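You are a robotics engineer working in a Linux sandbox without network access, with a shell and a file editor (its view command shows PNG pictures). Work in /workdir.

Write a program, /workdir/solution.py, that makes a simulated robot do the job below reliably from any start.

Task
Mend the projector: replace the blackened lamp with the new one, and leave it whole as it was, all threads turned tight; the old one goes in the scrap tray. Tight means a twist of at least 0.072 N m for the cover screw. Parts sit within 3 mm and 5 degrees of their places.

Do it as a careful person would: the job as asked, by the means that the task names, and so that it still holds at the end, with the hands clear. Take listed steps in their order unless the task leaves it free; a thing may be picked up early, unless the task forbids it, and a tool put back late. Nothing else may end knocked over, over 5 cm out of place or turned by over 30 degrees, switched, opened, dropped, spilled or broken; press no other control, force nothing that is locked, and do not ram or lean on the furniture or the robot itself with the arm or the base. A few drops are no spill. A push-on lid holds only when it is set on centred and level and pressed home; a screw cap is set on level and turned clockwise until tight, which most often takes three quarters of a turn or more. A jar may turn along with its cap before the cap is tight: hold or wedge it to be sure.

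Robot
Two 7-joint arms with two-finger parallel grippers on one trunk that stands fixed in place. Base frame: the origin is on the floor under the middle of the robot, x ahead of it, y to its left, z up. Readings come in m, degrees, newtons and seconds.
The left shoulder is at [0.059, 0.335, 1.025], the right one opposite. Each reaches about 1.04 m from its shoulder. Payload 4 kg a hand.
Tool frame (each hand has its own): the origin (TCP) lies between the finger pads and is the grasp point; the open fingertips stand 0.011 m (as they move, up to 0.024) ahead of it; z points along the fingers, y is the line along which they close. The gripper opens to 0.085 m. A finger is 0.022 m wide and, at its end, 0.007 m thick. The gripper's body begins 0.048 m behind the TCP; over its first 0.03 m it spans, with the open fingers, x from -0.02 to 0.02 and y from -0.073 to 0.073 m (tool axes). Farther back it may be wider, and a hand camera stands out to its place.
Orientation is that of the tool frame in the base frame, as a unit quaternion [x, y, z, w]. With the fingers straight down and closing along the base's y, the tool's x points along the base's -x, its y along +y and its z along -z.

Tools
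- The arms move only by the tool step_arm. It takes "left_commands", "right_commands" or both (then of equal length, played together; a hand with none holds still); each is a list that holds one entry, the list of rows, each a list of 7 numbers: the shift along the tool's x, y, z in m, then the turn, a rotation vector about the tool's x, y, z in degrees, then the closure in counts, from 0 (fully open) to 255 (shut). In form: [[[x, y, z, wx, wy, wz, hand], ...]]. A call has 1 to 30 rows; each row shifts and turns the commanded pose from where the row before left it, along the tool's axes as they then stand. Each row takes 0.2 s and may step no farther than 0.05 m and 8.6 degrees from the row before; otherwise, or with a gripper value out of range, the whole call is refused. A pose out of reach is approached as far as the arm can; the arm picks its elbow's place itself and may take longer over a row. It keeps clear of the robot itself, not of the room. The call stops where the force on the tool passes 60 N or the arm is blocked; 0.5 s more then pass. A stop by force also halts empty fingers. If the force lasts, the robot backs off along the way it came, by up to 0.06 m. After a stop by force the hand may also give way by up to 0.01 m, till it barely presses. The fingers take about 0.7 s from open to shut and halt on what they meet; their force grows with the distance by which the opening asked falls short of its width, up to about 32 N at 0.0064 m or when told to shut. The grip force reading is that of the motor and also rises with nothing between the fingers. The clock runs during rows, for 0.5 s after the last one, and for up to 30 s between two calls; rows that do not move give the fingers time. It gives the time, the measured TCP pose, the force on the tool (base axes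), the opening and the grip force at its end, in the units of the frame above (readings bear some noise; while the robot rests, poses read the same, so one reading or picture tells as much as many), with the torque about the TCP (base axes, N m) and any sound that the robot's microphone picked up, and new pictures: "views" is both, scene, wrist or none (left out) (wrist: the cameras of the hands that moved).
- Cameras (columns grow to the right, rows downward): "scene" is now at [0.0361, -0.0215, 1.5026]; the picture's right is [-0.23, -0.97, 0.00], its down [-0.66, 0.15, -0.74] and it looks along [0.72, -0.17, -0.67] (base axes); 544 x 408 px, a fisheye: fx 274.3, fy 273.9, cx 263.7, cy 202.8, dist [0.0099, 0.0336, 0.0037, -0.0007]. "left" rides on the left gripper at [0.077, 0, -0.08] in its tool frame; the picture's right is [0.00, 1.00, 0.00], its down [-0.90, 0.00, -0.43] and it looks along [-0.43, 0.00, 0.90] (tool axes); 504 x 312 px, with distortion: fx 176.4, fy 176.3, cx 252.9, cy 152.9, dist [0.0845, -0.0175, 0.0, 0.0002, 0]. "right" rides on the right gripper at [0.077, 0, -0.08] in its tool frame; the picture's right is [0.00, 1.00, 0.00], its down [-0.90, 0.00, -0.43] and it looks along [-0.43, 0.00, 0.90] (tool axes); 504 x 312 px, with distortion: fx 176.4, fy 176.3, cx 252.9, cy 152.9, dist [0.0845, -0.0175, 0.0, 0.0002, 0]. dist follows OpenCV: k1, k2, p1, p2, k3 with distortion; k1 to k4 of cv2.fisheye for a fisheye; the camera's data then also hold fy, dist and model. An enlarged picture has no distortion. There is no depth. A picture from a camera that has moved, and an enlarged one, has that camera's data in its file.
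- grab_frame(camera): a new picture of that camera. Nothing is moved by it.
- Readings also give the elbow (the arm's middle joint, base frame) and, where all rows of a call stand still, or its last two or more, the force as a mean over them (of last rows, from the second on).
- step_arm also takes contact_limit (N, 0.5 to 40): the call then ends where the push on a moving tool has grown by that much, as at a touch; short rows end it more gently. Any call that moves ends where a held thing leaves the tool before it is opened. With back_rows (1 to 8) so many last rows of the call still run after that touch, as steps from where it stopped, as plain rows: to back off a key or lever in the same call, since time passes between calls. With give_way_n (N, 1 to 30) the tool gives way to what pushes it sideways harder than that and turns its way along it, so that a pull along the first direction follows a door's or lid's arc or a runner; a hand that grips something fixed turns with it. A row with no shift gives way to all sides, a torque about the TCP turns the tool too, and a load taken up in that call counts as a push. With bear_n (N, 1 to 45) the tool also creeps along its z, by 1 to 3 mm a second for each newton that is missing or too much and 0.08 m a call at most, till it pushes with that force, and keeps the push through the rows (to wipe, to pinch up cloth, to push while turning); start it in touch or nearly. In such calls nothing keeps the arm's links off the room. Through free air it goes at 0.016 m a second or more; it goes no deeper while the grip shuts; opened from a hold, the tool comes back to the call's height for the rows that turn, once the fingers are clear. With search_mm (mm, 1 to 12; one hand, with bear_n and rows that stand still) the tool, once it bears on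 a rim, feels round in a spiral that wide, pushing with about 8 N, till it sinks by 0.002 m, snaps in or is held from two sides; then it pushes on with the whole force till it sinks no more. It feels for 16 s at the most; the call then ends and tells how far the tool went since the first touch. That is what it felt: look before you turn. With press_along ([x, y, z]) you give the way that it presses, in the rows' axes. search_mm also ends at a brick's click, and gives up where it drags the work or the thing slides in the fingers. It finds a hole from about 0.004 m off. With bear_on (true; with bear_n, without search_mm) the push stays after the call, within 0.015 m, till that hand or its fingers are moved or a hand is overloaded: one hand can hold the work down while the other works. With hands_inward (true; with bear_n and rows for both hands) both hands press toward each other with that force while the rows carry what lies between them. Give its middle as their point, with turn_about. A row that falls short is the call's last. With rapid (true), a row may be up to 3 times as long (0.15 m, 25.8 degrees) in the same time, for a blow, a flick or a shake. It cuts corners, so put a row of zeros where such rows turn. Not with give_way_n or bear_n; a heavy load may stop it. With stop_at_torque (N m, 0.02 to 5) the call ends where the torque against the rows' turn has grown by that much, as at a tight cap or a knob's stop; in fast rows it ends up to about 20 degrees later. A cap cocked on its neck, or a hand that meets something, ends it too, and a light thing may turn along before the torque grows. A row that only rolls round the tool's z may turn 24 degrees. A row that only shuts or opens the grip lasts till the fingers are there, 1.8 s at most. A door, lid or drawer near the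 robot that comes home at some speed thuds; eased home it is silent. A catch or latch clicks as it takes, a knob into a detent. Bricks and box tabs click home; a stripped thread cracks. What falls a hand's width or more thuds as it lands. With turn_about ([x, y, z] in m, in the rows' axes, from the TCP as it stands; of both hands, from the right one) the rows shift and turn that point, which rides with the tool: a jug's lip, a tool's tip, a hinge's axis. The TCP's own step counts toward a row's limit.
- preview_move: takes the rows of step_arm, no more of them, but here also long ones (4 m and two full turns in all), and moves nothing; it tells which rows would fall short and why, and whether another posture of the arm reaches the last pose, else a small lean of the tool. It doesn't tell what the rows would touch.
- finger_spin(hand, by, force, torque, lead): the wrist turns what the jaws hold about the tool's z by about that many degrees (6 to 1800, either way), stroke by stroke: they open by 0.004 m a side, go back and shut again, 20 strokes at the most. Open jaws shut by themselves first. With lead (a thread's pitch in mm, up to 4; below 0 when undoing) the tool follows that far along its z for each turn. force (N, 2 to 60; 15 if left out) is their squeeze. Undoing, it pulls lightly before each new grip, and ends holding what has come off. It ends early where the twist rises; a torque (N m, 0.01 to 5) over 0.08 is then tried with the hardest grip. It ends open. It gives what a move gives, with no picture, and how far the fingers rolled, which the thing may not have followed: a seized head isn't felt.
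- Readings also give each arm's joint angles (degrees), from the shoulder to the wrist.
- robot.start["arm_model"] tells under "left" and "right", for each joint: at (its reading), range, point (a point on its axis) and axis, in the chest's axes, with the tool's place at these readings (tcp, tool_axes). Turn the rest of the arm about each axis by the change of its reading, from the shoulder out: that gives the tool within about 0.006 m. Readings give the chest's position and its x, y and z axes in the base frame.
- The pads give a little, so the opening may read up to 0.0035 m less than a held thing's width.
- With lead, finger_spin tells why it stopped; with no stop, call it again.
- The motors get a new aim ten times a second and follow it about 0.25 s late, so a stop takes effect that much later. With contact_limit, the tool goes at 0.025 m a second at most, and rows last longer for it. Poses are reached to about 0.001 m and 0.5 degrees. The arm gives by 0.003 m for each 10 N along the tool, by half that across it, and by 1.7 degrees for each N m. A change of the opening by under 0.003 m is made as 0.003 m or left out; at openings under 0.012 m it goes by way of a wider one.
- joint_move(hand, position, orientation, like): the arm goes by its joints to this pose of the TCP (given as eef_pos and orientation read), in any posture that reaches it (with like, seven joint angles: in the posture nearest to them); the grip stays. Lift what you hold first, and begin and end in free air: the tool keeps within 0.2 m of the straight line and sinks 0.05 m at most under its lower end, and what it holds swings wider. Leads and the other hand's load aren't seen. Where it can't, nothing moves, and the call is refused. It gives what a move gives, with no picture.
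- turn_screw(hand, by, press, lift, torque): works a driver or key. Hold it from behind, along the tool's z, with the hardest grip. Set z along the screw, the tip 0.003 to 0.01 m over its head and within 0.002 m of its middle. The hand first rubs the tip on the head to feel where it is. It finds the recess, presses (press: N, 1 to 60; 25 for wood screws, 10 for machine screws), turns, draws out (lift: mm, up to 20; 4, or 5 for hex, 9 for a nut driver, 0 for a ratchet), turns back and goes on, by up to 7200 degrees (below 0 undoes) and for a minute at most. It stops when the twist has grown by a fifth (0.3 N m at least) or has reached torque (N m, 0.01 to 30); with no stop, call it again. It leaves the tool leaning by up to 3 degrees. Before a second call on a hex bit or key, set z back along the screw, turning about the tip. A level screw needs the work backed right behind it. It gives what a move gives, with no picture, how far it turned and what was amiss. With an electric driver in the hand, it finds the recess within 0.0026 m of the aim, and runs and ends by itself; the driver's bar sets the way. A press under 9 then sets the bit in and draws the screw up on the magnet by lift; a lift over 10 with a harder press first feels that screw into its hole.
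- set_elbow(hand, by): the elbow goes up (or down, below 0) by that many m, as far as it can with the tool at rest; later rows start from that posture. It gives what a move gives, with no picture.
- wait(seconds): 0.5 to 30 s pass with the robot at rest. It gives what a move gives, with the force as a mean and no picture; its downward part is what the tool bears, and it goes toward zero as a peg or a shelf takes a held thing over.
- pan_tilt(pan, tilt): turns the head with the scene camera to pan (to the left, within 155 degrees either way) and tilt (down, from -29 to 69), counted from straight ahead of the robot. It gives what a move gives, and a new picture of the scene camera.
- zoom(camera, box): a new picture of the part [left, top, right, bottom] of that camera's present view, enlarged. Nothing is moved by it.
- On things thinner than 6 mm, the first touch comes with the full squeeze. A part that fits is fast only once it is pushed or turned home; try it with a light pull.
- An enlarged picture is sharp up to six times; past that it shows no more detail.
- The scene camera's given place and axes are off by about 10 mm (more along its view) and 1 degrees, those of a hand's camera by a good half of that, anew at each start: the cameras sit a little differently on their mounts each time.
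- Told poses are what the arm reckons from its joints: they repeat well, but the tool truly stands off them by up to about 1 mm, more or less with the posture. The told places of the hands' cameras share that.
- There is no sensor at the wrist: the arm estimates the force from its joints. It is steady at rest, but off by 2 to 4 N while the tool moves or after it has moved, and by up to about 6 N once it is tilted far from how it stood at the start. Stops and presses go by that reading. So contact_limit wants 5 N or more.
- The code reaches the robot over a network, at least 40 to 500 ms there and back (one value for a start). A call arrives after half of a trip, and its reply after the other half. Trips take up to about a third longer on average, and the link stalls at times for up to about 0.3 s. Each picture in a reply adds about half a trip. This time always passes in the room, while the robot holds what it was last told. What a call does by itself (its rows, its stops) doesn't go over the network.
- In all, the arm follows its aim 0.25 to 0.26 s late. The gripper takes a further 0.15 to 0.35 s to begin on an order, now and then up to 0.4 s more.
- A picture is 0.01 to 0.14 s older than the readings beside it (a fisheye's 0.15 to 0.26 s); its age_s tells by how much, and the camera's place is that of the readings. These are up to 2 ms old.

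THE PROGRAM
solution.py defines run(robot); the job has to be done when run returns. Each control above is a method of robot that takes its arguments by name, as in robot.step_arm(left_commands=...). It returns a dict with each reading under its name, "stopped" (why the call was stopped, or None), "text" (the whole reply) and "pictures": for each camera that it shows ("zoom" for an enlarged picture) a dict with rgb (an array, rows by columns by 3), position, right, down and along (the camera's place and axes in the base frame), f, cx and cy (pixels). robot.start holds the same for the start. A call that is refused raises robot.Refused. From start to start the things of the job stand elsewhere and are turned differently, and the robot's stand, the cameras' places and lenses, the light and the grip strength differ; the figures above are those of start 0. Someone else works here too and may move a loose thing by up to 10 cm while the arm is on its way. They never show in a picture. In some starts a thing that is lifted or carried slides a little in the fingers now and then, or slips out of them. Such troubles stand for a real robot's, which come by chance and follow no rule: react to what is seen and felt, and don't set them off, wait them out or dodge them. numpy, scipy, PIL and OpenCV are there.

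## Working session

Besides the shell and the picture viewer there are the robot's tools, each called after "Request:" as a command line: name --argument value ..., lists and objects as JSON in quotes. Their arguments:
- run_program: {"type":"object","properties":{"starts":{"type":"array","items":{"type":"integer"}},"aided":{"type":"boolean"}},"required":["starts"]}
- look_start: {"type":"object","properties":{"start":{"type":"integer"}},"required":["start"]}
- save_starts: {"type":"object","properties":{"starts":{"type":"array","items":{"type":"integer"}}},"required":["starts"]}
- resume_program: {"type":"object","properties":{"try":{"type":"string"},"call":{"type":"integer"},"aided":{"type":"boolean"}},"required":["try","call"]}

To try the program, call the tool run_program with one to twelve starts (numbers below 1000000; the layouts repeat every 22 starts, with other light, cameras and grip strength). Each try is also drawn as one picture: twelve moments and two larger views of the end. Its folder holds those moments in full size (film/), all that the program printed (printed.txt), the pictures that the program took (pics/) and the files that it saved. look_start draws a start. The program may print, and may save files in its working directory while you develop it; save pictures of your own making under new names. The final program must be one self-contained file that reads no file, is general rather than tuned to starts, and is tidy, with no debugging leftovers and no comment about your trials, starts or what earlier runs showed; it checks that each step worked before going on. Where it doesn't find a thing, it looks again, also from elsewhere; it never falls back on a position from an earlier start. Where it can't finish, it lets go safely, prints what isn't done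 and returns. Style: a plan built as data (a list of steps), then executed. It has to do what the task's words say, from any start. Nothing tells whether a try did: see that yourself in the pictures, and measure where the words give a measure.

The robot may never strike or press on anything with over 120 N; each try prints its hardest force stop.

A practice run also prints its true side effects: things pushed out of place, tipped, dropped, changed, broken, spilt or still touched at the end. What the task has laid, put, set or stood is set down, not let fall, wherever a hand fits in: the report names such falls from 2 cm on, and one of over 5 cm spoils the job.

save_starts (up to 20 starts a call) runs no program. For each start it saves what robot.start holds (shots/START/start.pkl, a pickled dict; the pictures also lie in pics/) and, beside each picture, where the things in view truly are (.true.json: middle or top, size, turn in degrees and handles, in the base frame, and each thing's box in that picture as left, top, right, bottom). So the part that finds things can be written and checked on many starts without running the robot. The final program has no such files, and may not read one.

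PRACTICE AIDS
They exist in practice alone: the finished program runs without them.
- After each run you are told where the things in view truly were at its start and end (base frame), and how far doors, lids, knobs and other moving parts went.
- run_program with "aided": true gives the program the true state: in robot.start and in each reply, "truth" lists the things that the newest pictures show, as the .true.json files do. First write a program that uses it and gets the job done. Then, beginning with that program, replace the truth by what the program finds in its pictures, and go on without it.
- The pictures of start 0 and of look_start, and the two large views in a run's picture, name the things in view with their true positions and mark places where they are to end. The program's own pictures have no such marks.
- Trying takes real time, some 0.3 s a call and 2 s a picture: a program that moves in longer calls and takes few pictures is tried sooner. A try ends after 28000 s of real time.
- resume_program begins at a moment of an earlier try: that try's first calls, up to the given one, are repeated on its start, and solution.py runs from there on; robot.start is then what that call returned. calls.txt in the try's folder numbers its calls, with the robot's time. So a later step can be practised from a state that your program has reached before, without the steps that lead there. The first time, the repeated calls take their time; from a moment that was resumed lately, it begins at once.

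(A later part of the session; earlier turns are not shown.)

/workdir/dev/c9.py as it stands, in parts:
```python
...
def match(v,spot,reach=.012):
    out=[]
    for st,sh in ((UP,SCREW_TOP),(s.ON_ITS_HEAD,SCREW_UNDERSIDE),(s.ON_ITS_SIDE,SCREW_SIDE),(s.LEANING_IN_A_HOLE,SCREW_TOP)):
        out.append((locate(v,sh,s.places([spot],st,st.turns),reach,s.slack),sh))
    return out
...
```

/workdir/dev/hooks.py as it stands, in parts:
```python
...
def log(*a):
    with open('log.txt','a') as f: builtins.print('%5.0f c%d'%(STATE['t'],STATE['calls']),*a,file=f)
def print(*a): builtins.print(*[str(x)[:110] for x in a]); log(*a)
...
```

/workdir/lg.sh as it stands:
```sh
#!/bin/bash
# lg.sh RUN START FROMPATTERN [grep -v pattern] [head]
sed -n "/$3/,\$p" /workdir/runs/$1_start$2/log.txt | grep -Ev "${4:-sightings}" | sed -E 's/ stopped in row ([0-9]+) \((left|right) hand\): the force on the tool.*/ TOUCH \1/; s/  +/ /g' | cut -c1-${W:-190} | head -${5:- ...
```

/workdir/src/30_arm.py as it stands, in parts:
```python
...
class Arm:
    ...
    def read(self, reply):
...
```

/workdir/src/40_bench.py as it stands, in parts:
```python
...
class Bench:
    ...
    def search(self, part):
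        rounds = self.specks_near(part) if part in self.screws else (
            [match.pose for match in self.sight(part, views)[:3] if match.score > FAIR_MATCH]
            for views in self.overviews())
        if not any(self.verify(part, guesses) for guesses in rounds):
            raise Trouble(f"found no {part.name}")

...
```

```bash
cd /workdir; W=210 ./lg.sh 063 5 'STEP 6' 'sightings|specks' 32; echo ...;  W=210 ./lg.sh 063 5 'STEP 15' 'sightings|specks' 50
```

```text
 530 c305 STEP 6 stand the first screw in its peg real 840
 530 c305 plan projector cost 5.0 right [ 0.6481 -0.0638 0.9093] tilt 20 posture [ 0.597 42.895 52.333 -56.148]
 535 c309 examine right projector v049 score 0.98 [ 0.6392 -0.0243 0.807 ] d 0.24 err [ 0.4 1.1 -0.2] yaw -100.9/-100.0 tilt 0.0/0
 535 c310 head v050 score 0.98 off [-0. -0. 0.] true [([-0.0, -1.0, 0.6], 110.0, 0)]
 546 c317 right 26 {'contact_limit': 6} [0.6484, -0.0633, 0.9098] F [-0.1, 0.6, -0.4] T -0.21 w 0.0136 g 0.0 j [17, 46, -28, 72, 41, 59, -70] TOUCH 15
 547 c318 table 0.7400 was 0.7398
 549 c319 pinched w 0.0087 g 39.3 right [ 0.6487 -0.0633 0.9217] tilt 20 posture [ 0.603 42.397 54.518 -55.901]
 549 c319 plan pair of pegs cost 3.0 right [ 0.785 -0.302 0.7836] tilt 20 posture [ 0.664 63.941 54.675 -65.792]
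 554 c323 examine right pair of pegs v051 score 0.81 [ 0.7822 -0.3232 0.76 ] d 0.16 err [-0.5 0.4 -0. ] yaw -90.9/-91.0
 554 c324 mouth v052 score 0.99 off [ 0.5 -0.3 0. ] true []
 562 c330 right 19 {'contact_limit': 6} [0.7843, -0.3019, 0.7863] F [-0.7, -0.6, 0.2] T -0.04 w 0.0087 g 39.6 j [2, 64, -17, 53, 38, 57, -73] TOUCH 11
 562 c330 screw at [[1.0, -0.3, 2.7]] tilt 0.3
 568 c335 examine right pair of pegs v053 score 0.67 [ 0.7816 -0.3232 0.76 ] d 0.16 err [-1.1 0.4 -0. ] yaw -91.0/-91.0
 568 c336 head v054 score 0.82 off [ 0.9 -0.1 0. ] true [([0.1, -0.2, 0.8], 85.0, 0)]
 568 c336 STEP 7 undo the second screw real 871
 568 c336 plan projector cost 0.1 left [0.6313 0.0143 0.9072] tilt 0 posture [ 0.683 55.188 81.127 0. ]
 581 c341 examine left projector v055 score 0.98 [ 0.6394 -0.0233 0.8072] d 0.23 err [ 0.6 2.1 -0. ] yaw -100.9/-100.0 tilt 0.0/0
 588 c344 left 26 {'contact_limit': 6} [0.6361, -0.0049, 0.907] F [0.2, 1.5, 1.6] T 0.2 w 0.0 g 30.1 j [31, 57, 2, 40, -2, 83, 0] TOUCH 19
 595 c348 left 26 {'contact_limit': 6} [0.6321, 0.0158, 0.9109] F [-0.8, 1.3, 0.2] T 0.16 w 0.0 g 32.4 j [29, 55, 2, 44, -2, 82, 2] TOUCH 18
 687 c385 left 26 {'contact_limit': 6} [0.6315, 0.0151, 0.914] F [0.0, 2.1, 2.4] T 0.18 w 0.0 g 32.4 j [44, 58, 47, 46, -39, 87, 17] TOUCH 11
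 691 c388 spin 1 1 6 height 3.1 hold True seated 3.9
 691 c388 STEP 8 stand the second screw in its peg real 1005
 691 c388 plan projector cost 5.0 right [0.6318 0.0164 0.9098] tilt 20 posture [ 0.625 46.705 57.276 58.811]
 702 c393 ELBOW [-0.4, 51.0, -49.8, 66.8, 26.2, 60.3, 33.6] [11.4, 43.9, -20.8, 67.4, -1.2, 57.2, 50.6] None
 702 c394 examine right projector v056 score 0.98 [ 0.6385 -0.0257 0.8072] d 0.24 err [-0.3 -0.2 -0. ] yaw -100.9/-100.0 tilt 0.0/0
 702 c395 head v057 score 0.95 off [-0.1 0. 0. ] true [([0.4, -0.0, 0.5], 112.0, 0)]
 713 c402 right 26 {'contact_limit': 6} [0.631, 0.0137, 0.9099] F [-0.7, 0.0, -1.1] T 0.05 w 0.0139 g 0.1 j [14, 48, -20, 65, 0, 56, 48] TOUCH 14
 714 c403 table 0.7401 was 0.7400
 716 c404 pinched w 0.0087 g 39.7 right [0.6303 0.0134 0.9216] tilt 20 posture [ 0.627 45.823 58.842 57.996]
 716 c404 plan pair of pegs cost 3.0 right [ 0.7817 -0.3465 0.7838] tilt 20 posture [ 0.653 62.335 51.184 -62.572]
 723 c408 examine right pair of pegs v058 score 0.80 [ 0.782 -0.3233 0.7601] d 0.16 err [-0.7 0.3 0.1] yaw -90.8/-91.0
 723 c409 mouth v059 score 0.98 off [0.2 0.2 0. ] true []
...
 1077 c637 STEP 15 put the first screw back and run it in real 1390
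 1077 c637 plan pair of pegs cost 2.8 right [ 0.7817 -0.299 0.7864] tilt 20 posture [ 0.626 58.367 39.35 -28.277]
 1084 c641 examine right pair of pegs v100 score 0.71 [ 0.7819 -0.3221 0.7601] d 0.16 err [-0.8 1.6 0.1] yaw -91.2/-91.0
 1084 c642 head v101 score 0.95 off [ 0.9 -1.4 0. ] true [([0.8, -0.1, 0.7], 85.0, 0)]
 1092 c647 right 26 {'contact_limit': 6} [0.7833, -0.3007, 0.7848] F [-1.2, 0.3, -0.1] T -0.09 w 0.0139 g 1.3 j [9, 59, 10, 64, -2, 39, -19] TOUCH 15
 1096 c649 pinched w 0.0087 g 39.9 right [ 0.7841 -0.3012 0.7968] tilt 20 posture [ 0.63 57.879 41.024 -27.365]
 1096 c649 plan projector cost 0.6 right [ 0.6481 -0.0629 0.9145] tilt 20 posture [ 0.622 45.785 61.362 71.794]
 1101 c652 examine right projector v102 score 0.99 [ 0.64 -0.0247 0.8073] d 0.24 err [0.8 0.8 0.1] yaw -100.4/-100.0 tilt 0.0/0
 1101 c653 mouth v103 score 0.85 off [-0.3 0.1 0. ] true []
 1110 c659 right 19 {'contact_limit': 6} [0.6482, -0.0632, 0.9138] F [-0.3, 1.8, -0.6] T -0.21 w 0.0087 g 40.4 j [4, 48, -24, 65, 1, 60, 59] TOUCH 14
 1110 c659 screw at [[-0.2, -0.1, 2.1]] tilt 0.2
 1116 c664 examine right projector v104 score 0.99 [ 0.6405 -0.0257 0.8073] d 0.24 err [ 1.1 -0.2 0.1] yaw -100.2/-100.0 tilt 0.0/0
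 1116 c665 head v105 score 0.96 off [-0.6 0.5 0. ] true [([-0.3, 0.8, 0.4], 179.0, 0)]
 1116 c665 plan projector cost 0.0 right [ 0.6488 -0.0643 0.9073] tilt 0 posture [ 0.677 53.843 79.658 0. ]
 1121 c669 examine right projector v106 score 0.97 [ 0.6402 -0.0251 0.8073] d 0.23 err [0.8 0.4 0.1] yaw -100.3/-100.0 tilt 0.0/0
 1129 c672 right 26 {'contact_limit': 6} [0.6445, -0.0435, 0.9073] F [-1.7, 0.6, -1.4] T 0.04 w 0.0 g 29.6 j [24, 54, -5, 45, 4, 80, -3] TOUCH 19
 1235 c714 right 26 {'contact_limit': 6} [0.6489, -0.064, 0.9112] F [-2.0, 0.0, 0.5] T -0.05 w 0.0 g 30.1 j [37, 56, 38, 48, -31, 84, 15] TOUCH 15
 1239 c717 spin 0 -1 7 height -0.3 hold True seated 4.2
 1239 c717 plan projector cost 1.0 right [ 0.6021 -0.0974 0.9443] tilt 10 posture [ 0.584 35.996 58.384 7.646]
 1243 c721 examine right projector v107 score 0.99 [ 0.6393 -0.025 0.8073] d 0.23 err [-0.3 0.6 0.1] yaw -100.0/-100.0 tilt 0.0/0
 1243 c722 head v108 score 0.96 off [ 0.3 -0.2 0. ] true [([-0.1, 0.7, -2.6], 169.0, 0)]
 1243 c722 plan projector cost 1.0 right [ 0.6117 -0.1081 0.9443] tilt 10 posture [ 0.592 37.162 60.297 26.902]
 1244 c724 examine right projector v109 score 0.99 [ 0.6395 -0.0249 0.8073] d 0.24 err [-0.1 0.7 0.1] yaw -100.0/-100.0 tilt 0.0/0
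 1244 c725 slots 0 v110 score 0.84 bearing 78.7 off [ 0.3 -0.3] true [79.0] [(169.0, 0, 0.887, [0.1, 0.5])]
 1244 c725 plan projector cost 0.0 right [ 0.6479 -0.0635 0.9073] tilt 0 posture [ 0.676 53.759 79.566 0. ]
 1249 c729 examine right projector v111 score 0.97 [ 0.6392 -0.0246 0.8073] d 0.23 err [-0.4 0.9 0.1] yaw -100.0/-100.0 tilt 0.0/0
 1256 c732 right 26 {'contact_limit': 6} [0.6432, -0.0427, 0.9071] F [-1.0, 0.0, -0.3] T -0.03 w 0.0 g 30.1 j [38, 56, 36, 47, -30, 84, 12] TOUCH 20
 1287 c750 right 26 {'contact_limit': 6} [0.6477, -0.0632, 0.911] F [-0.3, 1.3, -2.4] T 0.0 w 0.0 g 30.1 j [39, 57, 44, 48, -36, 85, 17] TOUCH 14
 1291 c753 spin 0 -1 1 height -0.3 hold True seated 4.2
 1291 c753 plan projector cost 1.0 right [ 0.6012 -0.0969 0.9443] tilt 10 posture [ 0.584 35.921 58.319 7.552]
 1296 c757 ELBOW [46.2, 40.4, 44.2, 77.4, -33.7, 64.9, 30.9] [28.4, 35.6, 10.6, 76.6, -9.5, 58.7, 13.9] None
 1296 c758 examine right projector v112 score 0.99 [ 0.6392 -0.0246 0.8073] d 0.24 err [-0.4 1. 0.1] yaw -100.1/-100.0 tilt 0.0/0
 1296 c759 slots 0 v113 score 0.84 bearing 79.0 off [ 0.5 -0.3] true [79.0] [(169.0, 0, 0.887, [0.4, 0.2])]
 1296 c759 STEP 16 put the second screw back and run it in real 1646
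 1296 c759 plan pair of pegs cost 2.8 right [ 0.7817 -0.3449 0.7864] tilt 20 posture [ 0.635 59.517 43.492 -44.094]
 1303 c763 examine right pair of pegs v114 score 0.75 [ 0.7825 -0.3234 0.7601] d 0.16 err [-0.2 0.3 0.1] yaw -90.9/-91.0
 1303 c764 head v115 score 0.86 off [0.2 0.7 0. ] true [([-0.3, -0.8, 0.7], -4.0, 0)]
 1315 c771 right 26 {'contact_limit': 6} [0.7823, -0.3444, 0.7743] F [0.7, -0.5, -0.7] T -0.04 w 0.0139 g 2.4 j [14, 62, 26, 62, -17, 42, -24] TOUCH 26
 1315 c771 TROUBLE the fingertips do not come down beside the screw ['run_screw_in', 'move_screw', 'take_screw']
 1322 c775 STEP 16 put the second screw back and run it in real 1669
 1322 c775 plan pair of pegs cost 2.8 right [ 0.7826 -0.3454 0.7864] tilt 20 posture [ 0.636 59.633 43.629 -43.967]
 1325 c778 examine right pair of pegs v116 score 0.78 [ 0.7831 -0.3224 0.7601] d 0.16 err [-0.7 0.3 0.1] yaw -90.7/-91.0
 1325 c779 head v117 score 0.87 off [0.2 0.5 0. ] true [([0.1, -0.5, 0.7], -4.0, 0)]
 1338 c786 right 26 {'contact_limit': 6} [0.7836, -0.3433, 0.774] F [-1.0, 0.3, 0.4] T 0.08 w 0.0139 g 0.1 j [14, 62, 25, 62, -16, 42, -24] TOUCH 26
 1338 c786 TROUBLE the fingertips do not come down beside the screw ['run_screw_in', 'move_screw', 'take_screw']
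 1345 c790 STEP 16 put the second screw back and run it in real 1689
 1345 c790 plan pair of pegs cost 2.8 right [ 0.7832 -0.3446 0.7864] tilt 20 posture [ 0.636 59.724 43.763 -43.997]
 1348 c793 examine right pair of pegs v118 score 0.71 [ 0.7838 -0.3211 0.7601] d 0.16 err [0. 0.5 0.1] yaw -90.4/-91.0
 1348 c794 head v119 score 0.89 off [0. 0.5 0. ] true [([0.3, -0.8, 0.7], -3.0, 0)]
 1360 c801 right 26 {'contact_limit': 6} [0.7841, -0.3429, 0.7744] F [-0.6, -0.2, 1.7] T -0.07 w 0.0139 g 0.0 j [14, 62, 24, 62, -15, 42, -25] TOUCH 23
```

```bash
cd /workdir; for s in 1 3 4 8 10; do echo "== $s"; grep -B5 "screwdriver slipped" runs/063_start$s/log.txt | sed -E 's/ stopped in row ([0-9]+) \((left|right) hand\): the force on the tool.*/ TOUCH \1/; s/  +/ /g' | cut -c1-230; done
```

```text
== 1
 148 c91 examine left projector v025 score 0.99 [0.5623 0.3894 0.8079] d 0.24 err [-0.3 0.1 0.7] yaw -62.4/-62.0 tilt 0.0/0
 148 c92 slots 1 v026 score 0.85 bearing 27.4 off [ 0.1 -0.4] true [28.0] [(-62.0, 0, 0.887, [-0.1, -0.8])]
 148 c92 plan screwdriver cost 0.0 left [0.7339 0.3515 0.7795] tilt 25 posture [ 0.606 57.511 45.132 -83.853]
 154 c96 examine left screwdriver v027 score 0.72 [0.7844 0.2884 0.756 ] d 0.21 err [-0.2 -0. 0.2] yaw 129.0/-50.0 tilt 83.5/0
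 168 c105 left 9 {'contact_limit': 30} [0.7352, 0.352, 0.8079] F [0.6, -2.1, -0.3] T -0.16 w 0.0 g 18.3 j [-16, 56, -8, 69, -22, 46, 78] stopped in row 9 (left hand): the held thing left the tool; the comman 
 168 c105 TROUBLE the screwdriver slipped out of the fingers ['drive_screws', 'take_driver', 'take', 'feel_to', 'play', 'read']
--
 212 c140 grip screwdriver v037 sc 0.86 moved [ 0.9 -0.1 -1.4] turn [ 0. 0.2 -0.1] w 0.0356 new err [0.6 0.2 1.3] yaw 128.9/-53.0 tilt 84.0/21
 212 c140 swing left 0 radial 3 gate 2 merit 51 entry 2 start 6 angle 55 w 0.0356 tilt 59
 216 c141 REFUSED joint_move it found no way there; nothing moved
 218 c142 JOINT_MOVE [-14.7, 43.1, -12.0, 53.4, -33.5, 61.3, 50.0]
 220 c143 JOINT_MOVE [-16.6, 43.5, -21.3, 57.4, -39.3, 48.7, 38.5]
 220 c143 TROUBLE the screwdriver slipped out of the fingers ['drive_screws', 'drive', 'turn_joints', 'joint_move', 'read']
== 3
 144 c99 JOINT_MOVE [6.4, 51.8, -6.7, 35.6, -37.3, 69.2, -91.5]
 146 c100 JOINT_MOVE [0.8, 50.5, -19.2, 45.9, -50.5, 47.8, -85.0]
 148 c101 JOINT_MOVE [-5.6, 49.3, -33.7, 56.7, -63.1, 25.7, -77.8]
 150 c102 JOINT_MOVE [-12.0, 48.0, -47.9, 67.1, -74.4, 4.2, -72.1]
 151 c103 JOINT_MOVE [-16.6, 46.7, -58.0, 75.4, -80.3, -11.8, -70.8]
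 151 c103 TROUBLE the screwdriver slipped out of the fingers ['drive_screws', 'drive', 'turn_joints', 'joint_move', 'read']
--
 2022 c1165 REFUSED joint_move it found no way there; nothing moved
 2024 c1166 JOINT_MOVE [13.3, 54.1, 11.8, 22.9, -29.2, 92.6, -99.2]
 2026 c1167 JOINT_MOVE [7.1, 53.1, -2.5, 33.0, -40.9, 70.9, -93.1]
 2028 c1168 JOINT_MOVE [1.3, 51.7, -15.8, 43.5, -53.5, 49.4, -86.5]
 2029 c1169 JOINT_MOVE [-1.3, 51.2, -22.2, 47.9, -57.6, 40.1, -84.0]
 2029 c1169 TROUBLE the screwdriver slipped out of the fingers ['drive_screws', 'drive', 'turn_joints', 'joint_move', 'read']
== 4
 1783 c1013 examine left projector v190 score 0.98 [ 0.6445 -0.0139 0.8073] d 0.23 err [-1. -0.6 0.1] yaw -85.6/-86.0 tilt 0.0/0
 1783 c1014 slots 1 v191 score 0.87 bearing 68.0 off [ 0.5 -0. ] true [67.0] [(67.0, 0, 0.887, [1.2, -0.3])]
 1783 c1014 plan screwdriver cost 2.8 right [ 0.7206 -0.169 0.7786] tilt 10 posture [ 0.694 68.689 74.93 -105.426]
 1798 c1019 examine right screwdriver v192 score 0.84 [ 0.7281 -0.2428 0.7565] d 0.19 err [0.3 1. 0.7] yaw 95.9/-84.0 tilt 83.5/0
 1811 c1026 right 3 {} [0.7203, -0.1684, 0.8643] F [0.4, 0.2, -1.0] T 0.01 w 0.0 g 28.3 j [24, 64, 24, 34, -12, 85, -96] stopped in row 3 (right hand): the held thing left the tool; the comma 
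 1811 c1026 TROUBLE the screwdriver slipped out of the fingers ['drive_screws', 'take_driver', 'take', 'move', 'play', 'read']
== 8
 1864 c1014 JOINT_MOVE [-19.2, 31.3, -45.5, 85.4, -29.9, 24.7, 70.7]
 1866 c1015 JOINT_MOVE [-21.3, 27.7, -38.0, 84.9, -16.5, 42.3, 95.8]
 1868 c1016 JOINT_MOVE [-22.3, 23.2, -28.5, 83.8, -4.7, 61.0, 121.9]
 1871 c1017 JOINT_MOVE [-22.8, 19.3, -18.0, 83.9, 6.2, 78.2, 148.9]
 1874 c1018 right 30 {} [0.5552, -0.3, 1.0228] F [-0.2, -0.8, -1.3] T -0.05 w 0.0 g 20.1 j [7, 27, 0, 76, 6, 78, 40] stopped in row 13 (right hand): the held thing left the tool; the comm heard: thud
 1874 c1018 TROUBLE the screwdriver slipped out of the fingers ['drive_screws', 'put_driver_back', 'carry', 'put', 'go', 'travel', 'move', 'play', 'read']
--
 2211 c1200 JOINT_MOVE [-12.1, 25.5, -33.4, 84.1, -37.1, 26.6, 65.0]
 2214 c1201 JOINT_MOVE [-15.2, 23.3, -27.7, 83.9, -22.6, 44.0, 92.6]
 2216 c1202 JOINT_MOVE [-19.0, 21.2, -22.9, 84.1, -8.0, 60.8, 120.7]
 2218 c1203 JOINT_MOVE [-22.5, 19.1, -17.6, 84.0, 6.2, 78.0, 149.0]
 2223 c1204 right 30 {} [0.5903, -0.2407, 1.0104] F [-0.5, 0.9, -1.4] T 0.01 w 0.0 g 19.0 j [21, 34, 12, 67, 3, 81, -15] stopped in row 19 (right hand): the held thing left the tool; the comm heard: thud
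 2223 c1204 TROUBLE the screwdriver slipped out of the fingers ['drive_screws', 'put_driver_back', 'carry', 'put', 'go', 'travel', 'move', 'play', 'read']
== 10
 328 c191 grip screwdriver v043 sc 0.86 moved [ 0.7 -0. -1.6] turn [-0. 0.3 0.2] w 0.0357 new err [-0.2 -0.8 -1.3] yaw 143.0/-36.0 tilt 83.6/0
 328 c191 swing left 0 radial 4 gate 2 merit 51 entry 28 start 23 angle 55 w 0.0357 tilt 64
 333 c192 REFUSED joint_move it found no way there; nothing moved
 335 c193 JOINT_MOVE [-16.5, 43.3, -28.2, 52.5, -13.6, 59.3, 27.3]
 337 c194 JOINT_MOVE [-18.5, 43.4, -37.2, 59.2, -27.3, 41.7, 15.6]
 337 c194 TROUBLE the screwdriver slipped out of the fingers ['drive_screws', 'drive', 'turn_joints', 'joint_move', 'read']
```

```bash
cd /workdir; cat dev/slips.py; python3 - <<'EOF'
import glob,re,collections,os
rows=[]
for d in sorted(glob.glob('/workdir/runs/0*_start*')):
    f=d+'/log.txt'
    if not os.path.exists(f): continue
    L=open(f).read().split('\n'); takes=[l for l in L if ' taken ' in l or ' pinched ' in l]; sl=[l for l in L if 'slipped out' in l and 'TROUBLE' in l]
    if len(takes)+len(sl)==0: continue
    run,st=re.match(r'.*/(\d+)_start(\d+)',d).groups()
    rows.append((int(st),run,len(takes),[re.search(r'the (.*?) slipped',l).group(1)[:6]+'@'+l.split()[0] for l in sl]))
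by=collections.defaultdict(list)
for st,run,n,sl in rows: by[st].append((run,n,sl))
for st in sorted(by): print(st,' '.join(f"{r}:{n}{sl if sl else ''}" for r,n,sl in by[st]).replace("'",''))
EOF
```

```text
import glob,re
tot=0
for f in sorted(glob.glob('runs/0[3-9]*_start*/log.txt')):
    L=open(f).read().split('\n'); lifts=[]; ev=[]
    for l in L:
        m=re.match(r'\s*(\d+) c(\d+)\s+(.*)',l)
        if not m: continue
        t,c,s=int(m[1]),int(m[2]),m[3]
        if s.startswith('taken'): 
            n=s[6:s.index(' w ')]
            lifts.append((t,n))
        if s.startswith('pinched'): lifts.append((t,'screw'))
        if 'TROUBLE' in s and 'slipped' in s and lifts: ev.append('OUT %s lift#%d +%ds t=%d'%(lifts[-1][1],len(lifts),t-lifts[-1][0],t))
        m=re.search(r'^grip (.*?) v\d+ sc ([\d.]+) moved \[(.*?)\] turn \[(.*?)\]',s)
        if m and lifts:
            mv=[float(x) for x in m[3].split()]; tr=[float(x) for x in m[4].split()]
            if sum(x*x for x in mv)**.5>4: ev.append('slide %s lift#%d +%ds %s %s'%(m[1],len(lifts),t-lifts[-1][0],mv,tr))
    if lifts: print(f[5:-8],len(lifts),'|',' ; '.join(ev)[:230])
0 030:1 031:1 033:1 034:11 044:9 047:8 048:1 049:8 050:3 052:5 063:14
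1 030:2 040:10[screwd@626] 041:1 042:2 044:4[heat s@627] 047:14 053:3 063:1[screwd@168, screwd@220]
2 030:2 035:4 042:4 047:6[screwd@450] 053:16 063:20
3 035:2 037:1 040:2 047:10 063:18[screwd@151, heat s@1135, screwd@2029]
4 049:8 050:3 063:16[cover @1273, screwd@1811]
5 042:2 044:9 047:10 063:13
6 035:4 040:7 042:2[screwd@282] 044:15[screwd@1617] 049:8[cover@942] 050:4 052:8 053:5 063:15
7 049:10 050:3 063:10
8 047:11 063:23[cover@735, screwd@1874, screwd@2223]
9 049:8 050:3 063:14
10 035:4 037:1 040:6 044:14 049:11 050:9[screwd@176, screwd@432] 052:1[screwd@200] 053:14[cover @1407] 063:3[screwd@337]
11 049:10 050:3 063:12
12 047:9[cover@632] 053:5
13 034:5 035:2 042:2 044:5 047:11 053:4
14 049:8 050:6
15 049:8 050:3
16 035:3 040:2 042:2 044:12 049:8 050:3 053:14
17 049:13 050:4 053:9
18 040:4 042:2 044:10 047:12 052:4 053:6[cover @801]
19 035:7 044:9 047:3[screwd@366] 053:4[cover @697] 054:1 060:1[cover @772] 061:2 062:5
20 035:4 040:4 042:3 044:2 047:4 049:10 050:3 053:16
21 035:2 044:12 047:13 053:7
22 037:1
```

```bash
cd /workdir; python3 dev/slips.py | grep -E "slide|OUT" | cut -c1-330
```

```text
035_start10 4 | slide heat shield lift#3 +5s [-14.7, 0.0, -10.6] [-0.2, -21.9, 0.2]
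035_start19 7 | slide cover lift#2 +7s [-0.3, 0.0, 6.2] [-0.0, -0.2, -0.0] ; slide new lamp lift#5 +7s [-11.3, 0.7, 7.9] [-0.4, -15.1, -0.7]
035_start2 4 | slide cover lift#2 +6s [-0.2, -0.2, 5.6] [0.2, -0.2, -0.0]
035_start20 4 | slide blackened lamp lift#4 +6s [-9.4, -0.1, -4.4] [0.1, -12.1, 0.2]
035_start3 2 | slide screwdriver lift#2 +31s [-8.8, 0.7, 15.1] [-0.0, -11.7, 0.2] ; slide screwdriver lift#2 +56s [-4.5, -0.1, 3.8] [0.1, -3.8, -0.2]
035_start6 4 | slide cover lift#3 +6s [4.7, 0.6, 7.5] [-0.8, 18.3, -1.6]
037_start22 1 | slide screwdriver lift#1 +103s [1.5, 0.5, -4.2] [-0.1, 3.1, 0.4]
040_start1 10 | slide screwdriver lift#8 +0s [-4.7, -3.1, 6.7] [0.1, -6.1, -2.7] ; slide screwdriver lift#8 +9s [3.0, -0.3, -3.7] [0.0, 3.4, -0.5] ; OUT screwdriver lift#10 +62s t=626
040_start10 6 | slide new lamp lift#1 +10s [-2.7, 0.1, 3.2] [0.0, 2.6, 0.1]
040_start18 4 | slide new lamp lift#1 +0s [-3.5, 0.2, 2.6] [-0.0, 5.9, -0.1]
041_start1 1 | slide screwdriver lift#1 +221s [2.3, -0.4, -5.3] [-0.0, 5.1, -0.6] ; slide screwdriver lift#1 +259s [1.6, -0.5, -4.5] [0.0, 4.0, -0.4] ; slide screwdriver lift#1 +381s [-1.8, 0.6, 4.5] [0.0, -3.6, 0.4]
042_start2 4 | slide new lamp lift#1 +0s [-5.4, 1.1, 6.1] [-0.0, -2.3, 0.6] ; slide screwdriver lift#3 +142s [-2.3, -0.1, 3.5] [-0.0, -3.6, -0.1]
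042_start20 3 | slide screwdriver lift#3 +44s [-2.2, -0.3, 3.4] [-0.1, -3.2, -0.2] ; slide screwdriver lift#3 +56s [2.5, -0.1, -3.8] [0.0, 3.5, -0.1] ; slide screwdriver lift#3 +148s [-3.7, 0.0, 5.8] [0.0, -6.1, 0.1] ; slide screwdriver lift#3 +1
042_start5 2 | slide screwdriver lift#1 +70s [-1.6, -0.3, 4.3] [-0.0, -3.4, -0.3] ; slide screwdriver lift#1 +102s [-3.0, -0.2, 6.4] [-0.0, -5.1, -0.2] ; slide screwdriver lift#1 +252s [-2.2, 0.2, 4.0] [-0.0, -2.4, 0.1]
042_start6 2 | slide screwdriver lift#2 +61s [1.2, 0.7, -5.0] [-0.1, 3.5, 0.5] ; OUT screwdriver lift#2 +93s t=282
044_start1 4 | slide cover lift#3 +9s [0.1, 0.1, 4.8] [-0.1, 0.0, -0.2] ; OUT heat shield lift#4 +3s t=627
044_start10 14 | slide new lamp lift#1 +0s [-3.5, 0.7, 3.9] [0.0, 6.3, -0.8] ; slide screwdriver lift#5 +0s [3.6, -0.6, -5.5] [0.0, 6.2, -0.3] ; slide screwdriver lift#13 +0s [3.0, 0.1, -7.0] [-0.0, 6.3, 0.2]
044_start18 10 | slide screwdriver lift#5 +0s [-3.2, -2.0, 1.5] [0.0, -1.7, -1.2] ; slide screwdriver lift#9 +0s [5.4, -1.8, -7.4] [0.2, 7.6, -1.3] ; slide screwdriver lift#10 +0s [-3.9, 1.2, 4.1] [-0.0, -4.2, 1.1]
044_start6 15 | OUT screwdriver lift#14 +29s t=1617 ; slide screwdriver lift#15 +0s [6.1, 12.2, -7.7] [-0.6, 0.3, 10.6]
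047_start1 14 | slide screwdriver lift#1 +26s [-3.8, -0.7, 4.8] [-0.1, -5.3, -0.9] ; slide screwdriver lift#1 +53s [5.1, 0.8, -7.4] [-0.1, 6.2, 0.9] ; slide screwdriver lift#1 +76s [-4.6, -0.5, 7.4] [0.1, -5.6, -0.7] ; slide screwdriver lift#3 +2
047_start12 9 | OUT screwdriver lift#3 +340s t=632 ; slide cover lift#4 +8s [0.1, 0.0, 4.3] [0.0, -0.1, -0.1] ; slide heat shield lift#8 +0s [2.1, 0.3, -5.4] [0.1, -0.0, -0.7] ; slide heat shield lift#8 +8s [-2.1, -0.0, 5.4] [-0.1, -0.0, -1.3] ; 
047_start18 12 | slide screwdriver lift#12 +41s [-5.6, 0.4, 16.0] [0.0, 3.3, -0.6]
047_start19 3 | OUT screwdriver lift#3 +13s t=366
047_start2 6 | slide new lamp lift#1 +0s [-5.7, 0.0, 7.2] [-0.1, -1.7, 3.9] ; OUT screwdriver lift#6 +6s t=450
047_start3 10 | slide screwdriver lift#10 +29s [-1.7, -0.9, 3.6] [-0.0, -4.1, -0.9]
047_start5 10 | slide screwdriver lift#10 +0s [0.4, -0.5, -4.5] [0.0, 2.6, -0.2]
049_start10 11 | slide new lamp lift#1 +8s [-2.7, -0.1, 3.6] [-0.0, 9.1, 0.5] ; slide new lamp lift#2 +12s [-2.8, 0.0, 3.7] [-0.0, -7.2, -0.0] ; slide cover lift#5 +8s [-0.3, 0.1, 4.8] [-0.1, 0.1, -0.0] ; slide cover lift#11 +23s [-5.1, -0.5, 19.6
049_start11 10 | slide heat shield lift#9 +0s [2.0, 0.0, -5.7] [-0.0, -0.0, 0.4] ; slide heat shield lift#9 +7s [-2.1, 0.0, 5.6] [0.2, -0.0, -0.7]
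049_start16 8 | slide screwdriver lift#1 +27s [-1.9, 0.0, 4.2] [-0.0, -5.2, -0.3]
049_start4 8 | slide screwdriver lift#1 +28s [-2.3, -0.4, 3.6] [-0.1, -3.2, -0.3] ; slide cover lift#3 +0s [-0.8, -0.5, 5.5] [0.1, 0.2, 0.4] ; slide cover lift#8 +39s [0.6, 0.0, 6.0] [-0.1, 0.5, 0.3]
049_start6 8 | slide cover lift#4 +8s [0.2, 0.1, 5.7] [-0.1, -0.1, 0.0] ; OUT heat shield lift#8 +52s t=942
049_start7 10 | slide screwdriver lift#1 +63s [-2.5, -1.5, 5.8] [-0.0, -5.6, -1.1]
050_start10 9 | OUT screwdriver lift#1 +6s t=176 ; slide screwdriver lift#4 +9s [-1.8, 0.5, 4.1] [0.0, -2.9, 0.1] ; OUT screwdriver lift#5 +4s t=432
050_start11 3 | slide screwdriver lift#2 +28s [-1.1, 0.1, 4.3] [0.0, -3.8, -0.0]
052_start10 1 | OUT screwdriver lift#1 +16s t=200
053_start10 14 | slide cover lift#7 +9s [-0.1, -0.1, 6.4] [0.1, -0.1, 0.3] ; slide cover lift#12 +7s [-0.1, 0.2, 4.6] [-0.1, -0.2, -0.1] ; OUT screw lift#14 +34s t=1407
053_start16 14 | slide screwdriver lift#2 +8s [-2.6, 0.2, 6.1] [0.0, -5.3, -0.0] ; slide heat shield lift#9 +8s [-0.6, 0.0, 5.6] [-0.0, 0.0, -0.6] ; slide cover lift#10 +6s [-0.1, -0.2, 4.9] [0.2, -0.2, 0.1]
053_start18 6 | slide screwdriver lift#3 +24s [-2.4, -0.1, 3.7] [-0.1, -4.6, -0.3] ; slide screwdriver lift#4 +29s [-3.9, 0.4, 4.9] [-0.0, -4.1, 0.3] ; OUT screw lift#6 +23s t=801
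053_start19 4 | slide screwdriver lift#1 +62s [-5.2, 0.4, 7.6] [0.1, -8.7, 0.2] ; slide screwdriver lift#1 +75s [4.5, -0.1, -6.8] [0.0, 7.0, 0.0] ; OUT screw lift#4 +7s t=697
053_start2 16 | slide new lamp lift#1 +0s [-6.4, -0.0, 7.6] [-0.1, -1.5, 3.1]
053_start20 16 | slide screwdriver lift#3 +64s [2.3, -0.2, -4.0] [0.0, 3.2, -0.3]
053_start6 5 | slide screwdriver lift#3 +29s [-2.4, -0.5, 3.8] [-0.0, -3.9, -0.5]
060_start19 1 | OUT screw lift#1 +6s t=772
063_start1 1 | OUT screwdriver lift#1 +8s t=220
063_start10 3 | OUT screwdriver lift#3 +9s t=337
063_start2 20 | slide new lamp lift#1 +0s [-5.8, 0.1, 6.7] [0.0, -1.6, 2.6] ; slide new lamp lift#1 +11s [2.2, -0.1, -3.4] [0.1, 4.7, -2.1] ; slide screwdriver lift#17 +25s [-4.0, 0.1, 5.8] [-0.0, -5.9, 0.3] ; slide screwdriver lift#17 +54s [4.6,
063_start3 18 | OUT screwdriver lift#1 +15s t=151 ; slide screwdriver lift#5 +0s [1.2, -0.5, -5.0] [-0.1, 6.3, -0.1] ; slide screwdriver lift#6 +30s [-2.1, -0.0, 3.6] [-0.0, -3.4, -0.2] ; OUT new lamp lift#12 +59s t=1135 ; OUT screwdriver lift#18
063_start4 16 | OUT screw lift#12 +2s t=1273 ; OUT screw lift#14 +259s t=1811
063_start6 15 | slide new lamp lift#9 +8s [-3.7, 0.8, 3.2] [-0.2, 0.0, -2.6] ; slide new lamp lift#9 +23s [3.3, -0.7, -2.8] [0.1, 0.0, 2.2]
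063_start8 23 | OUT cover lift#6 +2s t=735 ; slide cover lift#7 +9s [-0.2, 0.1, 7.3] [-0.1, -0.3, 0.1] ; slide heat shield lift#8 +0s [-0.7, -0.0, 18.2] [-0.2, -0.0, 1.1] ; slide screwdriver lift#16 +0s [2.9, 0.1, -4.5] [-0.0, 3.5, 0.1] ; slide s
063_start9 14 | slide heat shield lift#9 +8s [-1.3, 0.1, 3.8] [0.1, -0.0, -0.9]
```

```bash
cd /workdir; ls runs/063_start3/ | grep -v "^v[0-9]\|^snap" ; sed -n 85,106p runs/063_start3/calls.txt | cut -c1-220; grep -n "slid\|slip" runs/063_start*/printed.txt | head
```

```text
calls.txt
film
film.png
log.txt
pics
printed.txt
solution.py
85 120.5 s zoom
86 122.1 s step_arm
87 123.4 s step_arm
88 126.0 s step_arm
89 127.0 s step_arm
90 128.0 s step_arm
91 129.0 s step_arm
92 130.0 s step_arm
93 131.9 s step_arm
94 134.4 s step_arm
95 135.6 s step_arm
96 135.7 s zoom
97 140.3 s step_arm
98 142.1 s joint_move
99 144.0 s joint_move
100 145.9 s joint_move
101 147.8 s joint_move
102 149.7 s joint_move
103 151.4 s joint_move
104 152.4 s step_arm
105 154.0 s step_arm
106 165.8 s joint_move
```

```bash
cd /workdir; W=200 ./lg.sh 063 8 'STEP 17' 'sightings|specks|plan proj|examine (left|right) proj' 100
```

```text
 1566 c858 STEP 17 tighten the cover screws real 1944
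 1571 c863 slots 0 v125 score 0.87 bearing 25.0 off [0.3 1.2] true [25.0] [(-155.0, 0, 0.887, [0.4, 1.6])]
 1575 c868 slots 1 v127 score 0.88 bearing 14.1 off [ 0.7 -0.1] true [15.0] [(105.0, 0, 0.887, [0.7, -0.1])]
 1575 c868 plan screwdriver cost 1.1 right [ 0.6463 -0.1508 0.78 ] tilt 20 posture [ 0.649 62.148 70.334 -120.452]
 1591 c873 examine right screwdriver v128 score 0.78 [ 0.6529 -0.2292 0.7568] d 0.22 err [-1.7 0.7 1. ] yaw 94.4/-85.0 tilt 83.5/0
 1606 c883 taken screwdriver w 0.0355 g 24.7 j [36.5, 57.2, 27.1, 54.3, -3.5, 77.2, -104.7]
 1606 c884 grip screwdriver v129 sc 0.88 moved [ 0. -0.6 -0.2] turn [ 0. -0.1 -0.2] w 0.0355 new err [-0.6 0.6 0.1] yaw 94.5/-85.0 tilt 83.3/1
 1606 c884 swing right 0 radial 29 gate 2 merit 51 entry 5 start 24 angle -55 w 0.0355 tilt 63
 1610 c885 REFUSED joint_move it found no way there; nothing moved
 1612 c886 JOINT_MOVE [21.7, 57.2, 14.8, 12.3, -19.3, 103.6, -97.7]
 1614 c887 JOINT_MOVE [14.7, 55.1, 2.1, 25.1, -34.3, 79.9, -90.9]
 1616 c888 JOINT_MOVE [6.9, 53.3, -13.4, 37.8, -47.4, 55.9, -84.1]
 1618 c889 JOINT_MOVE [-0.7, 51.4, -28.7, 50.5, -61.4, 31.9, -76.7]
 1621 c890 JOINT_MOVE [-7.7, 49.1, -42.8, 62.5, -73.3, 9.0, -72.2]
 1623 c891 JOINT_MOVE [-15.3, 46.9, -58.1, 74.5, -87.4, -14.2, -64.8]
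 1625 c892 JOINT_MOVE [-23.2, 44.3, -73.4, 86.9, -100.0, -36.9, -59.1]
 1627 c893 JOINT_MOVE [-31.9, 42.8, -91.5, 98.7, -110.5, -61.8, -52.8]
 1632 c898 grip screwdriver v131 sc 0.84 moved [-0.9 -0.3 1.4] turn [-0. -0.7 -0.2] w 0.0348 new err [1. 0.7 0.3] yaw 23.7/-153.0 tilt 0.7/84
 1642 c904 right 11 {'contact_limit': 5} [0.5936, -0.033, 0.9652] F [0.1, 0.9, 0.6] T 0.2 w 0.0348 g 25.0 j [-6, 46, -59, 125, -38, -57, -128] TOUCH 11
 1648 c905 right 28 {'bear_n': 3.8} [0.5936, -0.0327, 0.9651] F [-0.1, 0.4, 2.2] T 0.09 w 0.0348 g 24.8 j [-6, 46, -58, 125, -37, -57, -128] 
 1654 c906 right 23 {'bear_n': 3.8} [0.5951, -0.0192, 0.9657] F [1.6, 0.7, 2.8] T 0.53 w 0.0348 g 25.0 j [32, 56, -47, 84, -83, -99, -131] 
 1655 c907 right 3 {} [0.5945, -0.0206, 0.9658] F [1.2, 1.4, 2.5] T 0.01 w 0.0348 g 24.1 j [30, 55, -48, 89, -82, -96, -132] 
 1657 c908 right 7 {'contact_limit': 30} [0.5936, -0.0214, 0.9754] F [-0.9, 0.1, -2.5] T 0.02 w 0.0348 g 25.2 j [30, 54, -48, 89, -83, -96, -130] 
 1662 c912 grip screwdriver v132 sc 0.82 moved [-0.2 -0.2 0.2] turn [-0. -1.6 -0.1] w 0.0348 new err [0.1 1.2 0.8] yaw 4.9/-174.0 tilt 26.3/57
 1662 c912 swing right 1 radial 36 gate 2 merit 48 entry 12 start 102 angle -55 w 0.0348 tilt 61
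 1667 c914 JOINT_MOVE [-32.0, 42.9, -91.5, 98.7, -110.6, -61.6, -52.8]
 1677 c919 grip screwdriver v134 sc 0.86 moved [-2.2 -0. 3.2] turn [-0. -2.6 -0.1] w 0.0343 new err [-1.1 1.5 -0. ] yaw 102.1/-72.0 tilt 2.8/83
 1682 c922 right 11 {'contact_limit': 5} [0.5654, 0.0251, 0.9695] F [0.2, 1.4, -1.4] T 0.31 w 0.0343 g 24.4 j [-17, 63, -61, 75, -9, 54, -91] TOUCH 8
 1689 c923 right 28 {'bear_n': 3.6} [0.5649, 0.0262, 0.9688] F [0.3, 1.8, 3.1] T 0.29 w 0.0343 g 24.6 j [-17, 63, -61, 75, -9, 53, -91] 
 1694 c924 right 23 {'bear_n': 3.6} [0.5572, 0.0278, 0.9686] F [0.8, 0.0, 2.6] T 0.1 w 0.0343 g 24.9 j [-16, 48, -66, 120, -33, -31, -110] 
 1695 c925 right 3 {} [0.5581, 0.0268, 0.9687] F [2.0, 2.3, 3.1] T 0.18 w 0.0343 g 24.4 j [-19, 50, -67, 118, -31, -24, -107] 
 1698 c926 right 7 {'contact_limit': 30} [0.5556, 0.0271, 0.9766] F [-0.5, 1.1, -2.4] T 0.27 w 0.0343 g 24.5 j [-19, 47, -67, 118, -33, -22, -107] 
 1703 c929 taken screwdriver w 0.0343 g 24.8 j [2.1, 43.0, -69.4, 86.6, -105.5, -65.0, -73.3]
 1703 c930 grip screwdriver v135 sc 0.84 moved [ 2.9 0.1 -4.5] turn [-0. 3.5 0.1] w 0.0343 new err [-0.6 0.7 0.9] yaw 12.6/-167.0 tilt 27.5/56
 1706 c931 REFUSED joint_move it found no way there; nothing moved
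 1708 c932 JOINT_MOVE [-0.2, 37.9, -61.7, 84.1, -95.0, -47.6, -42.6]
 1711 c933 JOINT_MOVE [-2.4, 34.2, -52.9, 84.0, -82.3, -28.1, -14.9]
 1713 c934 JOINT_MOVE [-5.9, 31.8, -47.2, 84.3, -64.9, -10.5, 9.9]
 1716 c935 JOINT_MOVE [-9.7, 29.6, -42.1, 84.3, -50.0, 7.0, 37.4]
 1719 c936 JOINT_MOVE [-13.7, 27.4, -37.5, 84.1, -33.9, 24.6, 63.8]
 1721 c937 JOINT_MOVE [-17.0, 24.8, -31.6, 83.9, -19.9, 42.5, 91.7]
 1724 c938 JOINT_MOVE [-19.9, 21.9, -24.7, 84.2, -6.9, 60.0, 120.4]
 1726 c939 JOINT_MOVE [-23.1, 19.1, -18.5, 84.1, 6.5, 77.9, 148.4]
 1736 c943 grip screwdriver v136 sc 0.91 moved [-3.1 1. 4.5] turn [-0. -3.6 0.6] w 0.0341 new err [-0.5 0.9 0.3] yaw 93.6/-87.0 tilt 73.9/14
 1750 c950 right 30 {'contact_limit': 6} [0.6474, -0.1514, 0.7821] F [0.4, 0.2, -1.1] T -0.04 w 0.0341 g 25.1 j [38, 63, 30, 59, -9, 68, -103] TOUCH 20
 1757 c955 examine right screwdriver v137 score 0.67 [ 0.6542 -0.2266 0.7559] d 0.22 err [-1.1 1.4 -0.9] yaw 94.0/-86.0 tilt 83.5/4
 1762 c960 slots 0 v139 score 0.83 bearing 66.6 off [0.3 1.1] true [68.0] [(158.0, 0, 0.887, [1.4, 1.4])]
 1767 c965 slots 1 v141 score 0.86 bearing 14.2 off [0.5 0.1] true [15.0] [(105.0, 0, 0.887, [1.5, 0.1])]
 1767 c965 plan screwdriver cost 1.3 right [ 0.6488 -0.1499 0.7785] tilt 15 posture [ 0.644 60.721 66.895 -117.153]
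 1774 c969 examine right screwdriver v142 score 0.67 [ 0.6543 -0.2268 0.7566] d 0.22 err [-1. 1.1 -0.2] yaw 94.0/-86.0 tilt 83.5/4
 1789 c979 taken screwdriver w 0.0353 g 24.6 j [35.9, 56.6, 30.0, 55.3, -10.0, 76.2, -100.6]
 1789 c980 grip screwdriver v143 sc 0.89 moved [ 0.2 -0.4 -0.2] turn [-0. 0.4 0. ] w 0.0353 new err [-0.6 0.5 0.3] yaw 94.0/-85.0 tilt 84.4/4
 1789 c980 swing right 1 radial 36 gate 2 merit 46 entry 37 start 115 angle -65 w 0.0353 tilt 69
 1795 c981 REFUSED joint_move it found no way there; nothing moved
 1797 c982 JOINT_MOVE [19.7, 55.7, 11.3, 16.3, -19.5, 99.5, -97.8]
 1799 c983 JOINT_MOVE [12.2, 54.3, -4.1, 27.8, -31.7, 76.3, -91.9]
 1801 c984 JOINT_MOVE [4.9, 52.5, -18.5, 40.1, -45.3, 52.7, -85.0]
 1803 c985 JOINT_MOVE [-2.3, 50.8, -33.0, 52.0, -58.9, 29.7, -78.4]
 1805 c986 JOINT_MOVE [-9.2, 48.8, -46.5, 63.4, -71.9, 7.4, -72.9]
 1807 c987 JOINT_MOVE [-16.2, 46.5, -60.2, 75.2, -85.7, -15.0, -66.3]
 1809 c988 JOINT_MOVE [-23.8, 44.4, -74.9, 87.3, -98.5, -37.4, -59.8]
 1811 c989 JOINT_MOVE [-32.2, 42.8, -91.6, 98.8, -110.4, -61.4, -52.6]
 1820 c994 grip screwdriver v145 sc 0.83 moved [-0.4 0. 0.8] turn [-0. -0.1 0.1] w 0.0353 new err [-1.1 0.8 0.6] yaw 114.5/-55.0 tilt 0.4/84
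 1829 c1000 right 11 {'contact_limit': 5} [0.5681, 0.0245, 0.9674] F [-1.2, 0.1, -1.7] T 0.1 w 0.0353 g 25.3 j [-14, 75, -66, 59, -7, 72, -84] TOUCH 8
 1835 c1001 right 28 {'bear_n': 3.0} [0.5683, 0.0248, 0.9673] F [-0.5, 2.1, 3.4] T 0.23 w 0.0353 g 24.2 j [-14, 75, -65, 59, -8, 72, -83] 
 1841 c1002 right 27 {'bear_n': 3.0} [0.5518, 0.0262, 0.9642] F [-1.6, 1.5, 3.2] T 0.11 w 0.0353 g 24.6 j [-22, 72, -81, 126, -23, -49, -95] 
 1842 c1003 right 3 {} [0.553, 0.0259, 0.9642] F [-0.6, 1.0, 2.1] T 0.27 w 0.0353 g 25.1 j [-25, 72, -81, 124, -22, -39, -91] 
 1845 c1004 right 7 {'contact_limit': 30} [0.5532, 0.0256, 0.9725] F [-0.6, 0.8, -3.3] T 0.18 w 0.0353 g 24.8 j [-26, 70, -81, 124, -24, -38, -91] 
 1850 c1007 taken screwdriver w 0.0353 g 25.2 j [-11.0, 53.7, -88.5, 89.6, -101.6, -63.4, -46.6]
 1850 c1008 grip screwdriver v146 sc 0.89 moved [ 0.8 0.3 -1.9] turn [-0. 0.8 0.2] w 0.0353 new err [-0.3 1.8 0.2] yaw 36.9/-142.0 tilt 34.7/49
 1852 c1009 REFUSED joint_move it found no way there; nothing moved
 1855 c1010 JOINT_MOVE [-12.1, 46.4, -78.2, 86.6, -92.3, -45.2, -19.8]
 1857 c1011 JOINT_MOVE [-12.6, 41.0, -66.7, 86.3, -79.3, -25.9, 3.1]
 1859 c1012 JOINT_MOVE [-14.4, 37.6, -58.9, 86.0, -64.9, -8.9, 27.4]
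 1861 c1013 JOINT_MOVE [-16.9, 34.7, -52.5, 85.7, -45.3, 7.7, 47.1]
 1864 c1014 JOINT_MOVE [-19.2, 31.3, -45.5, 85.4, -29.9, 24.7, 70.7]
 1866 c1015 JOINT_MOVE [-21.3, 27.7, -38.0, 84.9, -16.5, 42.3, 95.8]
 1868 c1016 JOINT_MOVE [-22.3, 23.2, -28.5, 83.8, -4.7, 61.0, 121.9]
 1871 c1017 JOINT_MOVE [-22.8, 19.3, -18.0, 83.9, 6.2, 78.2, 148.9]
 1874 c1018 right 30 {} [0.5552, -0.3, 1.0228] F [-0.2, -0.8, -1.3] T -0.05 w 0.0 g 20.1 j [7, 27, 0, 76, 6, 78, 40] stopped in row 13 (right hand): the held thing left the tool; the comm heard: thud
 1874 c1018 TROUBLE the screwdriver slipped out of the fingers ['drive_screws', 'put_driver_back', 'carry', 'put', 'go', 'travel', 'move', 'play', 'read']
 1877 c1020 STEP 17 tighten the cover screws real 2349
 1889 c1024 ELBOW [4.7, 62.4, -52.9, 72.1, 16.3, 37.7, 51.8] [23.1, 51.4, -10.1, 73.4, -41.2, 43.4, 89.7] None
 1889 c1025 examine left screwdriver v147 score 0.36 [ 0.5307 -0.3331 0.7558] d 0.30 err [ -0.4 -43.8 3. ] yaw 100.0/7.0 tilt 83.5/102
 1889 c1026 examine left screwdriver v148 score 0.32 [ 0.5308 -0.3336 0.7558] d 0.30 err [ -0.4 -44.3 3. ] yaw 100.1/7.0 tilt 83.5/102
 1908 c1036 examine left screwdriver v150 score 0.76 [ 0.571 -0.2338 0.7541] d 0.27 err [1.1 4.8 1.3] yaw -174.6/7.0 tilt 83.5/102
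 1908 c1037 examine left screwdriver v151 score 0.73 [ 0.5704 -0.2345 0.7523] d 0.27 err [ 0.6 3.9 -0.5] yaw -174.4/7.0 tilt 83.5/102
 1910 c1039 examine left screwdriver v152 score 0.79 [ 0.5703 -0.2329 0.7541] d 0.26 err [0.5 4.6 1.3] yaw -173.4/7.0 tilt 83.5/102
 1910 c1040 examine left screwdriver v153 score 0.77 [ 0.5699 -0.2334 0.7528] d 0.26 err [0.2 4. 0. ] yaw -173.2/7.0 tilt 83.5/102
 1910 c1040 plan screwdriver cost 2.4 right [ 0.4963 -0.2422 0.7742] tilt 5 posture [ 0.424 38.508 25.247 -6.533]
 1923 c1045 examine right screwdriver v154 score 0.67 [ 0.5673 -0.2281 0.7541] d 0.20 err [-1.1 2.5 1.3] yaw -164.7/7.0 tilt 83.5/102
 1938 c1055 taken screwdriver w 0.0319 g 24.4 j [8.1, 28.2, -2.8, 107.9, 1.4, 39.0, 3.5]
 1938 c1056 grip screwdriver v155 sc 0.83 moved [ 1.5 0.3 -15.6] turn [ 0.1 14.7 -0.5] w 0.0319 new err [-2.3 2.8 4.5] yaw -164.2/9.0 tilt 98.2/102
 1947 c1061 grip screwdriver v156 sc 0.94 moved [-0.3 0.1 -0. ] turn [-0. 0.4 0.4] w 0.0319 new err [2.6 0.3 4.2] yaw 93.6/-93.0 tilt 83.9/100
 1963 c1068 right 30 {'contact_limit': 6} [0.6501, -0.1568, 0.7831] F [1.2, 0.6, -0.8] T 0.05 w 0.0319 g 24.9 j [17, 55, 12, 69, -24, 57, -83] TOUCH 23
 1969 c1073 examine right screwdriver v157 score 0.87 [ 0.6545 -0.2269 0.7577] d 0.18 err [2.7 0. 3.9] yaw 93.5/-92.0 tilt 83.5/100
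 1975 c1078 slots 1 v159 score 0.85 bearing 14.3 off [0.5 0.1] true [15.0] [(105.0, 0, 0.887, [1.7, 0.6])]
 1975 c1078 plan screwdriver cost 1.3 right [ 0.6499 -0.1502 0.7803] tilt 15 posture [ 0.645 60.816 67.489 -117.453]
 1982 c1082 examine right screwdriver v160 score 0.85 [ 0.6549 -0.2268 0.7586] d 0.22 err [1.4 0. 4.8] yaw 95.6/-92.0 tilt 83.5/100
 1997 c1092 taken screwdriver w 0.0319 g 24.5 j [33.3, 55.0, 23.0, 56.5, -4.1, 74.6, -102.4]
```

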